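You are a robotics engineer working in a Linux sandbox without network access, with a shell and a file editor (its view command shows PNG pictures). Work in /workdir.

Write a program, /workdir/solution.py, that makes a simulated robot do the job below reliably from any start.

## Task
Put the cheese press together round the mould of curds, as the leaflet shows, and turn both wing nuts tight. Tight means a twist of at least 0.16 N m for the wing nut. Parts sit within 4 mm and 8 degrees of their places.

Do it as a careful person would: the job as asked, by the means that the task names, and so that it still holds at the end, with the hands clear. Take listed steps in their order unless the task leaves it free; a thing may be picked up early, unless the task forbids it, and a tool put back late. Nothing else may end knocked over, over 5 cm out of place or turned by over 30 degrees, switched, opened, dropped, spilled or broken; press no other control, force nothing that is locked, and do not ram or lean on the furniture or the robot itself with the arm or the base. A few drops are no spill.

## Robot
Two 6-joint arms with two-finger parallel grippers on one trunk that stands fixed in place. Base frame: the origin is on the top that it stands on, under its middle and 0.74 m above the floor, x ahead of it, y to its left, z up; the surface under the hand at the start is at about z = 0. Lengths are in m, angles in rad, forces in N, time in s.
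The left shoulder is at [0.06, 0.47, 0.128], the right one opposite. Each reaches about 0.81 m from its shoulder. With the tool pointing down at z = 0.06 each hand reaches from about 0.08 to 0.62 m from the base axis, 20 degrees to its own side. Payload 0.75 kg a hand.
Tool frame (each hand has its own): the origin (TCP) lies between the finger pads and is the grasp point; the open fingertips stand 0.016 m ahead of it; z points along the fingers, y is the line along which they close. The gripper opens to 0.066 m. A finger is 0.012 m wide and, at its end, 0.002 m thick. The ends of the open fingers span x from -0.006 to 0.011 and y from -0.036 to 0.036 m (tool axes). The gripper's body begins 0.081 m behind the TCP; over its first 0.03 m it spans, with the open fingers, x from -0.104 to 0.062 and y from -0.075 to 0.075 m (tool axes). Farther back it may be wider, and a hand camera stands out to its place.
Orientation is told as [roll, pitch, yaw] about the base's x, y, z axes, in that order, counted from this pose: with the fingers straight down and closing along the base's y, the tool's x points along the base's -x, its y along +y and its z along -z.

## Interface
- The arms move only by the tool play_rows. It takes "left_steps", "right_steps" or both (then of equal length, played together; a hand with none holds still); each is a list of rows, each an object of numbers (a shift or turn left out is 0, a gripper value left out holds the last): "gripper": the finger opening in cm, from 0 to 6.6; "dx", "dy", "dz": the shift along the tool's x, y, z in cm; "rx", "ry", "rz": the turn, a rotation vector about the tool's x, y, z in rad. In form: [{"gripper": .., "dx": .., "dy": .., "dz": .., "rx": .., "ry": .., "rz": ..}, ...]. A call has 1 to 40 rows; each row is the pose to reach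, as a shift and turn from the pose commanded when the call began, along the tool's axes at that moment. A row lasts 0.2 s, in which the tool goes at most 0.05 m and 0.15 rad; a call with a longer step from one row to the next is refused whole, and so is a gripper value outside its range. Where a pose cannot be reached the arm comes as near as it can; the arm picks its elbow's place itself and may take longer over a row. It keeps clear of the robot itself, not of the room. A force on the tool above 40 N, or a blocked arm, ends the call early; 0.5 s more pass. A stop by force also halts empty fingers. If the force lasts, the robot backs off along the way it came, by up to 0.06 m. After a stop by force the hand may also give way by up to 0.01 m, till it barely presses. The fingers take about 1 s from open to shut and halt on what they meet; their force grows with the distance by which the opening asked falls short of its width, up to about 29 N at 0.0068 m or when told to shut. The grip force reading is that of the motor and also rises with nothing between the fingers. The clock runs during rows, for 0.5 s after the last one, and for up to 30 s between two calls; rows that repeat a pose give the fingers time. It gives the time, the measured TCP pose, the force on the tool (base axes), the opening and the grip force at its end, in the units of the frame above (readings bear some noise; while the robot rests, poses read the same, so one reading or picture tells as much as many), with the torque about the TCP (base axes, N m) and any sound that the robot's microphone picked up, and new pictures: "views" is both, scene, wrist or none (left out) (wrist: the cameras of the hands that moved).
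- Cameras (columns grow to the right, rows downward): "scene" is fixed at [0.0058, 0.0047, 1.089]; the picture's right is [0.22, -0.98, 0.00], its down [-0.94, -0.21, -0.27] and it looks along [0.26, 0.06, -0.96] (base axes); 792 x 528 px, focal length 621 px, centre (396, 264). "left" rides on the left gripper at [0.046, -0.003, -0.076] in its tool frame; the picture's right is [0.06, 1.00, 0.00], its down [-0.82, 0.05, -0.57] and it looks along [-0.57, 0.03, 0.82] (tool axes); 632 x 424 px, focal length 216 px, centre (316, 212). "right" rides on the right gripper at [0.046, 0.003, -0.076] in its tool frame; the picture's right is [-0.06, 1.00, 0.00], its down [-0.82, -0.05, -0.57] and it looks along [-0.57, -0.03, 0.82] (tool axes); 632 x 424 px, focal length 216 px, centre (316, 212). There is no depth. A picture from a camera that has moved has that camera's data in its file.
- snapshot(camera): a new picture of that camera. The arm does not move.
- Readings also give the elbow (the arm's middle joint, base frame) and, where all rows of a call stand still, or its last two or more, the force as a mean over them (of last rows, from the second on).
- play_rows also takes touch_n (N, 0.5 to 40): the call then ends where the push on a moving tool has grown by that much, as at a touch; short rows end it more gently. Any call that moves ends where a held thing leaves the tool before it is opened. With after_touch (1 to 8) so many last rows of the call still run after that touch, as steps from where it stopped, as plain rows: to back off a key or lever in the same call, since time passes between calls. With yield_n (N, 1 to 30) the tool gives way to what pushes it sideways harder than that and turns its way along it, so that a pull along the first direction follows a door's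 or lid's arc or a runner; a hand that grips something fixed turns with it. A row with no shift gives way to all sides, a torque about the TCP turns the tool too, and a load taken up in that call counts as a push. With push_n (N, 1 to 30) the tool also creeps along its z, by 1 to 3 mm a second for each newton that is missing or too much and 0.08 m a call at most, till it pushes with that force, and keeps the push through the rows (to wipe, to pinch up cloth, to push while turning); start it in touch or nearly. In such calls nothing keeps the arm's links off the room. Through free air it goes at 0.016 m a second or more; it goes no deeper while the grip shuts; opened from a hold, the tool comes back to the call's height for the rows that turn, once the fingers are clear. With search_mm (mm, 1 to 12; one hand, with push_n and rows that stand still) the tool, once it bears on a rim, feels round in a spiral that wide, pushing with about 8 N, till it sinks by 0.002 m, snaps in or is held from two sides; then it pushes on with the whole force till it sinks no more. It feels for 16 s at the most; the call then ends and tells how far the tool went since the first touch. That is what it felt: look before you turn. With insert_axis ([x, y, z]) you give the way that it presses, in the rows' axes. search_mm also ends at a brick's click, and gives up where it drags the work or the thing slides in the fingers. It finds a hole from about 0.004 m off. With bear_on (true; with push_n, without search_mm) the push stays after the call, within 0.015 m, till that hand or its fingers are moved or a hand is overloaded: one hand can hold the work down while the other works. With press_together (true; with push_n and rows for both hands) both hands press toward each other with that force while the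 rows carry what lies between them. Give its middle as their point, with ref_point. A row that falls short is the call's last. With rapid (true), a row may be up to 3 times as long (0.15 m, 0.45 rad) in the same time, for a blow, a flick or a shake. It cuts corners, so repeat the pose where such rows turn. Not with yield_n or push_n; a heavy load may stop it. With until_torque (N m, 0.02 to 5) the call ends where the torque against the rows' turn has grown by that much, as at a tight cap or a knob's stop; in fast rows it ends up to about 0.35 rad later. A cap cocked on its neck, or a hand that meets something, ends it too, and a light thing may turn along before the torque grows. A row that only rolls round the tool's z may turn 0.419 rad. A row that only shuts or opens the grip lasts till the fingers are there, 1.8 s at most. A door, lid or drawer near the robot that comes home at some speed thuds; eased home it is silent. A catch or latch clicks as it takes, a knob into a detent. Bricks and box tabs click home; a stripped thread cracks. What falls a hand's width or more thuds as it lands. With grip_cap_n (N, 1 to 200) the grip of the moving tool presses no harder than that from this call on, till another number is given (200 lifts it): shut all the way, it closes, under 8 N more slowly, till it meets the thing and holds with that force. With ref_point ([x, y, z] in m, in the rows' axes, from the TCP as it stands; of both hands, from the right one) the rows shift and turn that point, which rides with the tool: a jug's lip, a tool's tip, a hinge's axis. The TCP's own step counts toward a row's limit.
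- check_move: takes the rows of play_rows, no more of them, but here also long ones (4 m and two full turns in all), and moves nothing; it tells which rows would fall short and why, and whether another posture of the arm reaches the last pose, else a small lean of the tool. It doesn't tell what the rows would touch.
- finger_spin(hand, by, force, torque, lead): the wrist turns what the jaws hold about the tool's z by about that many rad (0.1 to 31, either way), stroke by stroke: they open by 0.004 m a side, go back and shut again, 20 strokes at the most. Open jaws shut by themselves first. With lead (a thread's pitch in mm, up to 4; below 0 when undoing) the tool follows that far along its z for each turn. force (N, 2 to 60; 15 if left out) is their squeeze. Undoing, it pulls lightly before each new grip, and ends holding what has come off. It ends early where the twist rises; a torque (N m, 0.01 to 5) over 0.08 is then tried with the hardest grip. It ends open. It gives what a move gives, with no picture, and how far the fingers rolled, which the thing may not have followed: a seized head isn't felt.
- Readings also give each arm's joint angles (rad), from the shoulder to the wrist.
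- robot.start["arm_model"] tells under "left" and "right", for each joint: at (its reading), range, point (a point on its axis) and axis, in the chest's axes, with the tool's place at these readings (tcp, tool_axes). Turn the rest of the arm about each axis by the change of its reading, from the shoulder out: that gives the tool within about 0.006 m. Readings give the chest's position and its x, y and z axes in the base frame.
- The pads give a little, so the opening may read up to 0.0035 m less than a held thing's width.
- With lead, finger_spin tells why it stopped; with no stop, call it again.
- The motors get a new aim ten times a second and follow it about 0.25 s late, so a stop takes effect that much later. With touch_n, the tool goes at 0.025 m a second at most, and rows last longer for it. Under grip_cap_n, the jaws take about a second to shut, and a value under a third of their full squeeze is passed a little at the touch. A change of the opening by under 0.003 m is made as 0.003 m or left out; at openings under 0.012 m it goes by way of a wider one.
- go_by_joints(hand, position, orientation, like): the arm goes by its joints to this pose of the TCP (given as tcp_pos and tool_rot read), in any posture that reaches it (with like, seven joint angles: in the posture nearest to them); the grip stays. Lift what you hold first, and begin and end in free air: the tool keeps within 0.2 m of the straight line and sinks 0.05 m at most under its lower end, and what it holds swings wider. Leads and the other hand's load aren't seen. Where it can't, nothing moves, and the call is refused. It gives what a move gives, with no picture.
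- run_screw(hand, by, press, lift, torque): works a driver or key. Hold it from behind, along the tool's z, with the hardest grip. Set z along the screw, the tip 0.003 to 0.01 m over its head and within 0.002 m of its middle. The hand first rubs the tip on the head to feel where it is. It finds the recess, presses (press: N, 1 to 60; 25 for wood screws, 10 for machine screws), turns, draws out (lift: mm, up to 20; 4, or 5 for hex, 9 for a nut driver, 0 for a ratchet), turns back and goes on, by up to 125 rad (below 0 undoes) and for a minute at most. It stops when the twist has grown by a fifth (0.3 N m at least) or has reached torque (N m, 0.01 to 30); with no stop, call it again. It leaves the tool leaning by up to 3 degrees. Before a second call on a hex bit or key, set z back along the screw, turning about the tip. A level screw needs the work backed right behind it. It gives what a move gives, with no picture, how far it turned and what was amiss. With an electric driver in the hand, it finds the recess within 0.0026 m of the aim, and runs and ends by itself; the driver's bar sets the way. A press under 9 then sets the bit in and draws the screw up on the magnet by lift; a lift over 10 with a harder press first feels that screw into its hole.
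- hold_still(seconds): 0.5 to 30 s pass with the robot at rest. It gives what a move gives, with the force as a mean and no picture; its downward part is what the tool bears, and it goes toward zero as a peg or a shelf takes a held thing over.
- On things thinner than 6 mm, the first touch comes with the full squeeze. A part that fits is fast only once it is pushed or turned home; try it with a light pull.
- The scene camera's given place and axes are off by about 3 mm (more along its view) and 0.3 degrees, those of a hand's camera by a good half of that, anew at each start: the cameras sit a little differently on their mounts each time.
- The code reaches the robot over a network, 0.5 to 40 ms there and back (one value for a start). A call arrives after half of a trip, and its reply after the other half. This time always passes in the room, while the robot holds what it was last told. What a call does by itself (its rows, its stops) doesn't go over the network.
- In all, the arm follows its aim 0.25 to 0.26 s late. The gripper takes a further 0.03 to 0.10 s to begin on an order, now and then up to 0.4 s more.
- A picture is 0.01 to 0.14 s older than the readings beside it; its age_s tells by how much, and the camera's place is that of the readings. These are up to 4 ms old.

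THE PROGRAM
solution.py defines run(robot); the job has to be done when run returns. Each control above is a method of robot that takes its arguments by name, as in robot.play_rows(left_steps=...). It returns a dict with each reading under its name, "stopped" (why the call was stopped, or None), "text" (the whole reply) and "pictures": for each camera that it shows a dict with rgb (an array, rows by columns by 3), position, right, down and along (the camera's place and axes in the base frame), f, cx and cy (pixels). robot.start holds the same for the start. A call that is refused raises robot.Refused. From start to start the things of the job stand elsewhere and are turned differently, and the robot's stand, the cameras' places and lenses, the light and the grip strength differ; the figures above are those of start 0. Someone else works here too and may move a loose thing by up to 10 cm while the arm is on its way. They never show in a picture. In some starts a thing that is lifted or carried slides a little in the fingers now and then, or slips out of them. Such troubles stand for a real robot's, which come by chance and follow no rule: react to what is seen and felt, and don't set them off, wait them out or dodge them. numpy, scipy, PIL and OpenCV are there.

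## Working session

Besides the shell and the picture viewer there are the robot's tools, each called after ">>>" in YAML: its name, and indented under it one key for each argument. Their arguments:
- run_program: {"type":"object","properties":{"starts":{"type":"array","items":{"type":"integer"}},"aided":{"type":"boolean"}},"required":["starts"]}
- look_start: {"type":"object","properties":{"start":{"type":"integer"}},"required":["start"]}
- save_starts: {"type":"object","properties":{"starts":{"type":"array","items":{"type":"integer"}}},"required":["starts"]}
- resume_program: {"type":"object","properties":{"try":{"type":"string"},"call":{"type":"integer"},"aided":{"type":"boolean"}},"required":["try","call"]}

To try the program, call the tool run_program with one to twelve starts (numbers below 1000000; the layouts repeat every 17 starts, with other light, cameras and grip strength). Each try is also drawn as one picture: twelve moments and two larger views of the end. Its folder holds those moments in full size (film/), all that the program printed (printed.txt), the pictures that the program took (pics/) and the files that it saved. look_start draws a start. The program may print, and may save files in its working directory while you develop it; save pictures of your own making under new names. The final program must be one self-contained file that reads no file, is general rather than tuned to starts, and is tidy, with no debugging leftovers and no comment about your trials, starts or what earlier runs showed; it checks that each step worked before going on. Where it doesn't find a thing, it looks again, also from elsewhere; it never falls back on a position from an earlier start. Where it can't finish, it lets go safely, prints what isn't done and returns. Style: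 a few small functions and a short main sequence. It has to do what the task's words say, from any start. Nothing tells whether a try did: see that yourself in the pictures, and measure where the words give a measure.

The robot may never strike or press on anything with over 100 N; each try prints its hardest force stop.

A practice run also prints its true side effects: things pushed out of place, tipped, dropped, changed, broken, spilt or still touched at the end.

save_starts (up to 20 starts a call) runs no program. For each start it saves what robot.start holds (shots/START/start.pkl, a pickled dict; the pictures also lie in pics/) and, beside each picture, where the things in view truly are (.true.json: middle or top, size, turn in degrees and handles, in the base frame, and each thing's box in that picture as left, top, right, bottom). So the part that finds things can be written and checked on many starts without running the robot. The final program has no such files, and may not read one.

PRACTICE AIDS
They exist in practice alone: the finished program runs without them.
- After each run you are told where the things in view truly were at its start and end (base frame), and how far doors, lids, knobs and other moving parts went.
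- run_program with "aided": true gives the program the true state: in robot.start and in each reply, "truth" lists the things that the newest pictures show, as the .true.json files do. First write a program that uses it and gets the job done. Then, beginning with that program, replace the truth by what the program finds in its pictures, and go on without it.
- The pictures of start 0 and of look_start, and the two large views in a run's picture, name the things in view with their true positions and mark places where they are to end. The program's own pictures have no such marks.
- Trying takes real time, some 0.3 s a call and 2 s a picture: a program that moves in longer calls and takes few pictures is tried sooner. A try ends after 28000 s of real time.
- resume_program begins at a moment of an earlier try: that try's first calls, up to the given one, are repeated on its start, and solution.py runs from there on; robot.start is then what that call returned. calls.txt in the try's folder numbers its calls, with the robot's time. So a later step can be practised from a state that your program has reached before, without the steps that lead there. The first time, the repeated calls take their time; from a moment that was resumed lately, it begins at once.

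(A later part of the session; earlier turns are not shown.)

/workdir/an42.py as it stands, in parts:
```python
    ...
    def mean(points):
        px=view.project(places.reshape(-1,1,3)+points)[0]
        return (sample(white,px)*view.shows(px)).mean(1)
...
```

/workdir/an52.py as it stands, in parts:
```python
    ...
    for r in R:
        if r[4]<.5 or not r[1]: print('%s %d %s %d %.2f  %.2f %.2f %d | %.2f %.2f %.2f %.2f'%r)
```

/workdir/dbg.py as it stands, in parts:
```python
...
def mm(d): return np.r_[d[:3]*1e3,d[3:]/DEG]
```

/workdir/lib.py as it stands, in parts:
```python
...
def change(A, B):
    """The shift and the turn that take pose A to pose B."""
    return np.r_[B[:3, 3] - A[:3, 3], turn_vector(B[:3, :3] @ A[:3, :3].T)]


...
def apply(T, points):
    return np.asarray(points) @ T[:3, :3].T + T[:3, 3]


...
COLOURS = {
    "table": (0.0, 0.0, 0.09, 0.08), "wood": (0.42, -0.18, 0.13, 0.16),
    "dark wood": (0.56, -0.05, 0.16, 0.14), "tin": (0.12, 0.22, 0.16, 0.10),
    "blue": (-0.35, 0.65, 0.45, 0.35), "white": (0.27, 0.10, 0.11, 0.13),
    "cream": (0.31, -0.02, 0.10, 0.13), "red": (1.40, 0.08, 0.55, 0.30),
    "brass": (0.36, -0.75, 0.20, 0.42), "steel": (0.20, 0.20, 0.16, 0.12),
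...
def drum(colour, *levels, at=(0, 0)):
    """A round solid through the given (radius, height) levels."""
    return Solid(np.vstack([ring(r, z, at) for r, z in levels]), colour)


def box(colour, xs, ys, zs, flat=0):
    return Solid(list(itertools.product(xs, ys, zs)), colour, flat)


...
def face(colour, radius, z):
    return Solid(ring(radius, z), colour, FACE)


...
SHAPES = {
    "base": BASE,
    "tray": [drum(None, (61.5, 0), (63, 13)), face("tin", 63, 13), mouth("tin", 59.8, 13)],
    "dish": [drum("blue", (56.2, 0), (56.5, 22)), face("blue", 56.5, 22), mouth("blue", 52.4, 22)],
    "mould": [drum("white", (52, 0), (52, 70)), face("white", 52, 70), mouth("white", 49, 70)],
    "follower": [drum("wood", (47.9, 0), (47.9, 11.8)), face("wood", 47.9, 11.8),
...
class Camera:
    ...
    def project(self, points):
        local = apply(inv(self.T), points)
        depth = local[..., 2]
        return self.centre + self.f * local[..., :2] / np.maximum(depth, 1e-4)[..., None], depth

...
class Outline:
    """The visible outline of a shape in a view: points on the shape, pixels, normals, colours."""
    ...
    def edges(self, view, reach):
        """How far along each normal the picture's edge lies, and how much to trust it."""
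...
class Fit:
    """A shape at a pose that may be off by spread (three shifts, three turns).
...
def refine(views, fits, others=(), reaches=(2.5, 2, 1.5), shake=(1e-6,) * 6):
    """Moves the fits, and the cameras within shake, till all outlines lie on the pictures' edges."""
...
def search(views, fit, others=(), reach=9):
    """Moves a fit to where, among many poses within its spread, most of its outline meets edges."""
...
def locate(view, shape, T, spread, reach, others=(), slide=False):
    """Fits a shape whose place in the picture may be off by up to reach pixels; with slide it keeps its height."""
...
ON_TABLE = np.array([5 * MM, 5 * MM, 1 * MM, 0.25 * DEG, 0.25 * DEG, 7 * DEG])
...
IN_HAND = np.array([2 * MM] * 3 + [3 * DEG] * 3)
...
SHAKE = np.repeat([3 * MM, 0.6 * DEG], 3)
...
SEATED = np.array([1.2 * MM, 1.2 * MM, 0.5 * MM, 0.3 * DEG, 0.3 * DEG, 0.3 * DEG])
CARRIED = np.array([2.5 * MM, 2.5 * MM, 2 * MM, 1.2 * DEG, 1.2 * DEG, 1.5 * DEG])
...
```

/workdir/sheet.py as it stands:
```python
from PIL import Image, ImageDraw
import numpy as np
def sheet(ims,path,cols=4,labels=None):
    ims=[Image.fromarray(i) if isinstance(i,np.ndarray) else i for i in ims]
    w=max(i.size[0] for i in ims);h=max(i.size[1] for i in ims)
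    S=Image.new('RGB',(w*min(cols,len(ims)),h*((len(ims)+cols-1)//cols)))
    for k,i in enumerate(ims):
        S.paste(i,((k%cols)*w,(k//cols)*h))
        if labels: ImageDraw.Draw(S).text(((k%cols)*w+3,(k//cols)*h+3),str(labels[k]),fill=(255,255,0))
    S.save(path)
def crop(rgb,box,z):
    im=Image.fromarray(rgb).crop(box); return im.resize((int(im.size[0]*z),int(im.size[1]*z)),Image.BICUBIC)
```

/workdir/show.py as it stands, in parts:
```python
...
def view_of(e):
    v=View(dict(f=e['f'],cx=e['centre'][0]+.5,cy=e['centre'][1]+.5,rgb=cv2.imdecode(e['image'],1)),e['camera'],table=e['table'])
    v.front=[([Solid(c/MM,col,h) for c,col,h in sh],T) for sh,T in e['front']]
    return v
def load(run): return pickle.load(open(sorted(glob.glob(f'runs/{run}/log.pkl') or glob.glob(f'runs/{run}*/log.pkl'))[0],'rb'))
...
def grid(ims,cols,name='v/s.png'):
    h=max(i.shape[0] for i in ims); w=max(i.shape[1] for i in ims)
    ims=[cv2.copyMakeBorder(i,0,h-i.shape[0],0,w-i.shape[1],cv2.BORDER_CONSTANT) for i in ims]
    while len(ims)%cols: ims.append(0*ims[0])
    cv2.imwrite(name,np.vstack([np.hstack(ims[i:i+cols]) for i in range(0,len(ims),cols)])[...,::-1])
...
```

View /workdir/v/s.png

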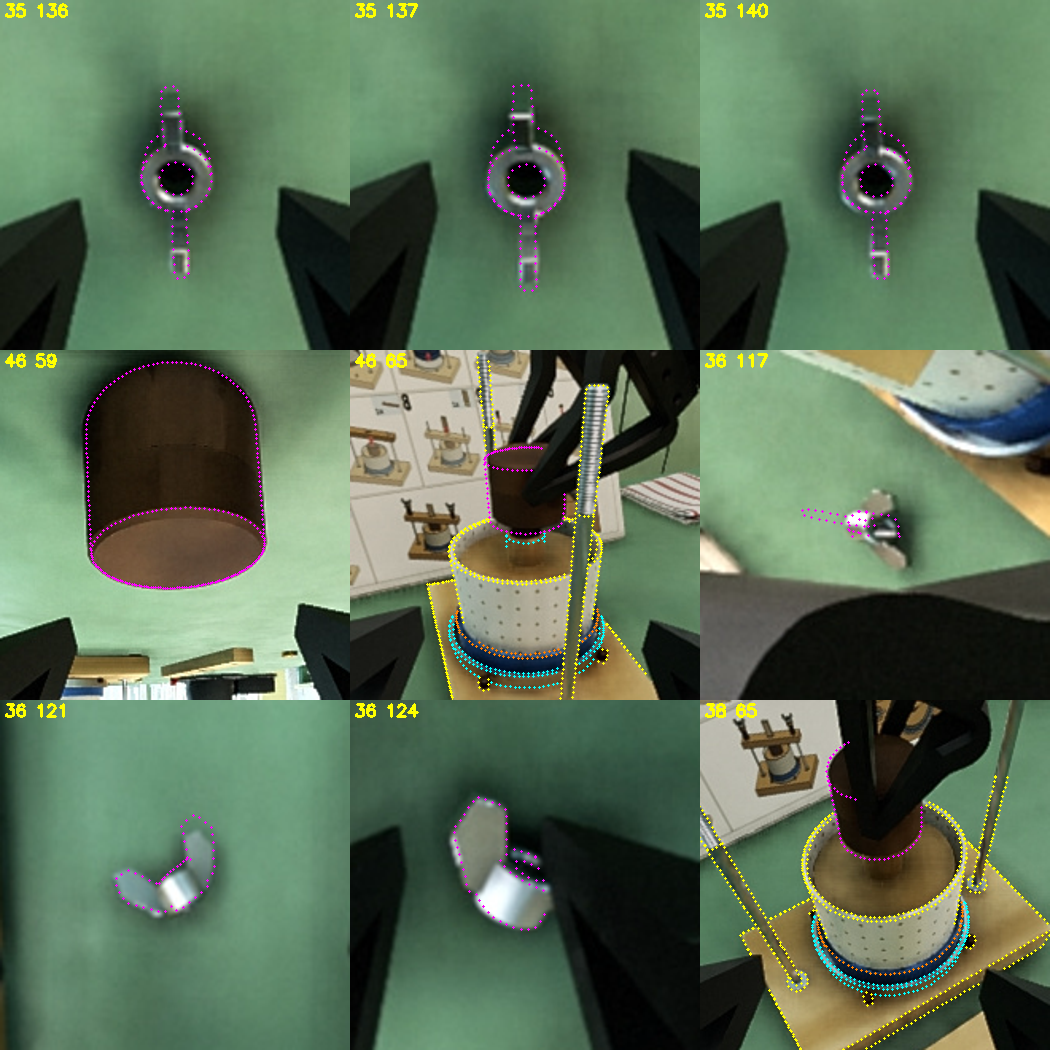

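```bash
cd /workdir; cat > t33.py <<'E'
from show import *
ims=[]
for run,i,j,h in (('043_start46',59,0,100),('043_start46',65,1,60),('043_start46',65,2,60),('043_start38',65,1,60),('043_start38',65,2,60),('043_start35',63,2,60)):
    e=load(run)[i]; v=view_of(e['views'][j]); k,G,T=e['fits'][-1]; oth=[(SHAPES[k],T) for k,T in e['others']]+[(SHAPES[k],T) for k,G,T in e['fits'][:-1]]
    line=Outline(v,SHAPES[k],T,oth); off,trust=line.edges(v,1.5)
    c=v.project(apply(T,[0,0,.017]))[0].clip(h,v.size-h).astype(int); box=np.r_[c-h,c+h]; z=175/h
    im=np.array(crop(np.clip(255*(v.image/255)**.6,0,255).astype(np.uint8),tuple(box),z))
    for u,o,t in zip(line.pixels,off,trust):
        x,y=np.round((u+.5-box[:2])*z-.5).astype(int); cv2.circle(im,(int(x),int(y)),1,(255,0,0) if abs(o)>=1 and t>.05 else (0,0,255) if t<.2 else (0,255,0),-1)
    ims.append(im); ins=np.rint(line.pixels-3*line.normals).astype(int)[::len(off)//8+1]
    print(run,i,[(tuple(v.image[y,x].astype(int).tolist()),round(float(v.a[y,x]),2),round(float(v.b[y,x]),2)) for x,y in ins])
grid(ims,3)
E
python t33.py
```

```text
043_start46 59 [((83, 59, 41), 0.53, -0.04), ((117, 88, 61), 0.51, -0.06), ((21, 16, 7), 0.45, -0.24), ((32, 23, 10), 0.49, -0.27), ((36, 27, 14), 0.47, -0.17), ((55, 38, 19), 0.57, -0.24), ((88, 62, 38), 0.57, -0.15), ((104, 82, 64), 0.47, 0.04)]
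043_start46 65 [((77, 54, 38), 0.58, -0.07), ((116, 90, 50), 0.51, -0.31), ((50, 39, 19), 0.47, -0.31), ((50, 30, 13), 0.64, -0.26), ((63, 46, 33), 0.54, -0.05), ((75, 53, 35), 0.56, -0.11), ((40, 28, 16), 0.54, -0.15), ((58, 38, 20), 0.62, -0.25)]
043_start46 65 [((14, 11, 6), 0.36, -0.16), ((33, 27, 16), 0.44, -0.11), ((94, 85, 71), 0.35, 0.04), ((42, 34, 21), 0.38, -0.03), ((70, 51, 36), 0.53, -0.08), ((81, 57, 39), 0.56, -0.08), ((47, 34, 20), 0.46, -0.04), ((64, 47, 34), 0.53, -0.06)]
043_start38 65 [((14, 12, 4), 0.52, -0.37), ((22, 16, 3), 0.54, -0.39), ((24, 18, 7), 0.56, -0.32), ((38, 26, 14), 0.63, -0.18), ((44, 30, 18), 0.6, -0.17), ((39, 27, 15), 0.59, -0.18), ((49, 37, 25), 0.58, -0.1), ((33, 24, 14), 0.57, -0.16)]
043_start38 65 [((60, 43, 30), 0.63, -0.14), ((48, 29, 8), 0.73, -0.56), ((25, 16, 2), 0.6, -0.41), ((26, 20, 9), 0.55, -0.31), ((38, 26, 14), 0.6, -0.2), ((25, 18, 9), 0.52, -0.1), ((41, 29, 17), 0.58, -0.17), ((25, 18, 9), 0.52, -0.1)]
043_start35 63 [((33, 24, 11), 0.56, -0.24), ((34, 20, 8), 0.72, -0.33), ((58, 49, 29), 0.47, -0.2), ((44, 31, 15), 0.55, -0.31), ((40, 30, 13), 0.53, -0.38), ((42, 28, 10), 0.66, -0.43), ((48, 37, 23), 0.52, -0.16), ((44, 35, 21), 0.5, -0.25)]
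```

View /workdir/v/s.png

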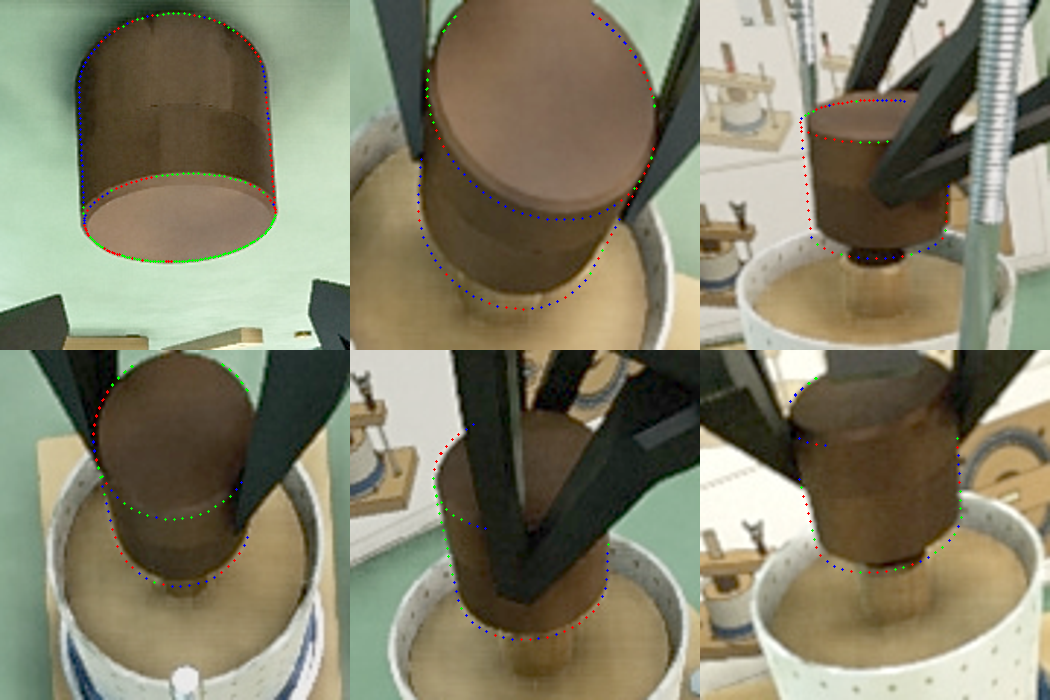

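```bash
cd /workdir && cat > t34.py <<'E'
from show import *
from multiprocessing import Pool
import dbg
def job(run):
    L=load(run); out=[]
    for i,e in enumerate(L):
        k,G,T=e['fits'][-1]
        if k!='block' or e['tag'] not in('pick','measure'): continue
        row=[]
        for col,dark in (((0.56,-0.05,0.16,0.14),0),((0.56,-0.14,0.17,0.22),0),((0.56,-0.17,0.18,0.27),0)):
            COLOURS['dark wood']=col; vs=[view_of(v) for v in e['views']]; oth=[(SHAPES[k],T) for k,T in e['others']]
            if e['tag']=='pick': f=locate(vs[0],SHAPES[k],G,ON_TABLE,20,oth)
            else:
                fits=[Fit(SHAPES[k],T,SEATED*(1e-3 if k=='base' else 1)) for k,G,T in e['fits'][:-1]]; f=Fit(SHAPES[k],G,CARRIED)
                search(vs,f,oth+[(x.shape,x.T) for x in fits]); refine(vs,fits+[f],oth,shake=SHAKE)
            row.append((f.support,f.weakest))
        out.append((run[-2:],i,e['tag'],len(e['views']),np.array(row)))
    return out
if __name__=='__main__':
    R=sum(Pool(2).map(job,['043_start%d'%s for s in (35,36,38,42,43,44,45,46,47,48,49,50)]),[])
    for tag,n in (('pick',1),('measure',3),('measure',2)):
        A=np.array([r[4] for r in R if r[2:4]==(tag,n) and r[4][:,0].max()>.3]); print(tag,n,len(A))
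        for c in range(3): print('   ',np.sort(A[:,c,0])[:8].round(2),A[:,c,0].mean().round(2),np.sort(A[:,c,1])[:4].round(2))
E
export OMP_NUM_THREADS=1; time python t34.py
```

```text
pick 1 59
    [0.47 0.56 0.61 0.65 0.65 0.68 0.68 0.69] 0.87 [0.31 0.39 0.42 0.45]
    [0.37 0.44 0.6  0.62 0.7  0.73 0.74 0.81] 0.9 [0.21 0.25 0.41 0.42]
    [0.46 0.5  0.51 0.59 0.68 0.72 0.75 0.78] 0.9 [0.26 0.31 0.34 0.41]
measure 3 14
    [0.49 0.49 0.49 0.51 0.53 0.55 0.56 0.57] 0.56 [0.34 0.39 0.41 0.41]
    [0.4  0.53 0.54 0.55 0.56 0.58 0.58 0.6 ] 0.59 [0.26 0.45 0.47 0.48]
    [0.41 0.53 0.56 0.56 0.58 0.59 0.59 0.6 ] 0.6 [0.26 0.46 0.47 0.48]
measure 2 13
    [0.65 0.72 0.73 0.73 0.75 0.76 0.79 0.8 ] 0.78 [0.52 0.6  0.61 0.62]
    [0.74 0.79 0.81 0.81 0.84 0.84 0.85 0.85] 0.84 [0.56 0.71 0.72 0.74]
    [0.72 0.8  0.86 0.86 0.86 0.87 0.87 0.88] 0.86 [0.56 0.7  0.78 0.79]
real	0m30.860s
user	0m58.141s
sys	0m0.662s
```

```bash
cd /workdir && python - <<'E'
import json,glob
for t in json.load(open(glob.glob('shots/0/pics/*scene.true.json')[0])):
    if 'block' in str(t): print(t)
E
cat > t35.py <<'E'
from show import *
from multiprocessing import Pool
COLOURS['dark wood']=(0.56,-0.14,0.17,0.22)
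def blk(r,h,c,rf,hf): return [drum("dark wood",(r,0),(r,h-c),(r-c,h)),face("dark wood",rf,hf)]
M={'now':SHAPES['block'],'24/34/1.2 side':blk(24,34,1.2,24,32.8),'24/34/1.2 top':blk(24,34,1.2,22.8,34),'24/34/2 side':blk(24,34,2,24,32),'24/34/1.2 none':blk(24,34,1.2,24,32.8)[:1],'23.6':blk(23.6,34,1.2,23.6,32.8),'24.4':blk(24.4,34,1.2,24.4,32.8)}
def job(run):
    L=load(run); out=[]
    for i,e in enumerate(L):
        k,G,T=e['fits'][-1]
        if k!='block' or e['tag'] not in('pick','measure'): continue
        row=[]
        for sh in M.values():
            vs=[view_of(v) for v in e['views']]; oth=[(SHAPES[k],T) for k,T in e['others']]
            if e['tag']=='pick': f=locate(vs[0],sh,G,ON_TABLE,20,oth)
            else:
                fits=[Fit(SHAPES[k],T,SEATED*(1e-3 if k=='base' else 1)) for k,G,T in e['fits'][:-1]]; f=Fit(sh,G,CARRIED)
                search(vs,f,oth+[(x.shape,x.T) for x in fits]); refine(vs,fits+[f],oth,shake=SHAKE)
            row.append((f.support,f.weakest))
        out.append((run[-2:],i,e['tag'],len(e['views']),np.array(row)))
    return out
if __name__=='__main__':
    R=sum(Pool(2).map(job,['043_start%d'%s for s in (35,36,38,42,43,44,45,46,47,48,49,50)]),[])
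    for tag,n in (('pick',1),('measure',3),('measure',2)):
        A=np.array([r[4] for r in R if r[2:4]==(tag,n) and r[4][:,0].max()>.3]); print(tag,n,len(A))
        for c,name in enumerate(M): print('   %16s'%name,np.sort(A[:,c,0])[:8].round(2),A[:,c,0].mean().round(2),np.sort(A[:,c,1])[:4].round(2))
E
export OMP_NUM_THREADS=1; time python t35.py
```

```text
pick 1 59
                now [0.37 0.44 0.6  0.62 0.7  0.73 0.74 0.81] 0.9 [0.21 0.25 0.41 0.42]
     24/34/1.2 side [0.6  0.62 0.63 0.78 0.78 0.79 0.82 0.83] 0.92 [0.38 0.45 0.46 0.67]
      24/34/1.2 top [0.66 0.68 0.71 0.72 0.73 0.73 0.74 0.74] 0.82 [0.59 0.6  0.62 0.62]
       24/34/2 side [0.68 0.79 0.79 0.81 0.83 0.86 0.86 0.87] 0.93 [0.58 0.67 0.68 0.72]
     24/34/1.2 none [0.64 0.67 0.71 0.71 0.77 0.81 0.81 0.82] 0.92 [0.41 0.42 0.46 0.54]
               23.6 [0.45 0.55 0.6  0.68 0.7  0.71 0.75 0.8 ] 0.9 [0.3  0.39 0.46 0.56]
               24.4 [0.72 0.76 0.81 0.82 0.83 0.85 0.86 0.87] 0.93 [0.61 0.68 0.72 0.73]
measure 3 14
                now [0.4  0.53 0.54 0.55 0.56 0.58 0.58 0.6 ] 0.59 [0.26 0.45 0.47 0.48]
     24/34/1.2 side [0.33 0.45 0.49 0.54 0.54 0.56 0.59 0.62] 0.58 [0.19 0.38 0.42 0.48]
      24/34/1.2 top [0.36 0.48 0.5  0.51 0.54 0.55 0.58 0.58] 0.58 [0.22 0.43 0.43 0.46]
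       24/34/2 side [0.3  0.43 0.45 0.49 0.54 0.57 0.57 0.59] 0.57 [0.18 0.4  0.41 0.42]
     24/34/1.2 none [0.38 0.51 0.52 0.52 0.53 0.54 0.54 0.56] 0.58 [0.22 0.42 0.46 0.46]
               23.6 [0.47 0.5  0.52 0.53 0.56 0.56 0.57 0.58] 0.6 [0.4  0.4  0.45 0.48]
               24.4 [0.4  0.41 0.51 0.51 0.52 0.55 0.57 0.57] 0.55 [0.33 0.34 0.41 0.44]
measure 2 13
                now [0.74 0.79 0.81 0.81 0.84 0.84 0.85 0.85] 0.84 [0.56 0.71 0.72 0.74]
     24/34/1.2 side [0.75 0.77 0.8  0.8  0.83 0.84 0.85 0.86] 0.84 [0.56 0.7  0.71 0.72]
      24/34/1.2 top [0.65 0.69 0.73 0.73 0.77 0.77 0.78 0.79] 0.76 [0.6  0.61 0.65 0.65]
       24/34/2 side [0.76 0.82 0.82 0.83 0.84 0.84 0.85 0.86] 0.85 [0.58 0.74 0.74 0.77]
     24/34/1.2 none [0.77 0.77 0.78 0.8  0.81 0.82 0.83 0.85] 0.83 [0.65 0.67 0.68 0.71]
               23.6 [0.73 0.76 0.81 0.82 0.83 0.83 0.83 0.84] 0.83 [0.62 0.69 0.7  0.7 ]
               24.4 [0.61 0.62 0.62 0.63 0.63 0.67 0.68 0.69] 0.69 [0.47 0.52 0.53 0.53]
real	1m9.361s
user	2m13.141s
sys	0m0.654s
```

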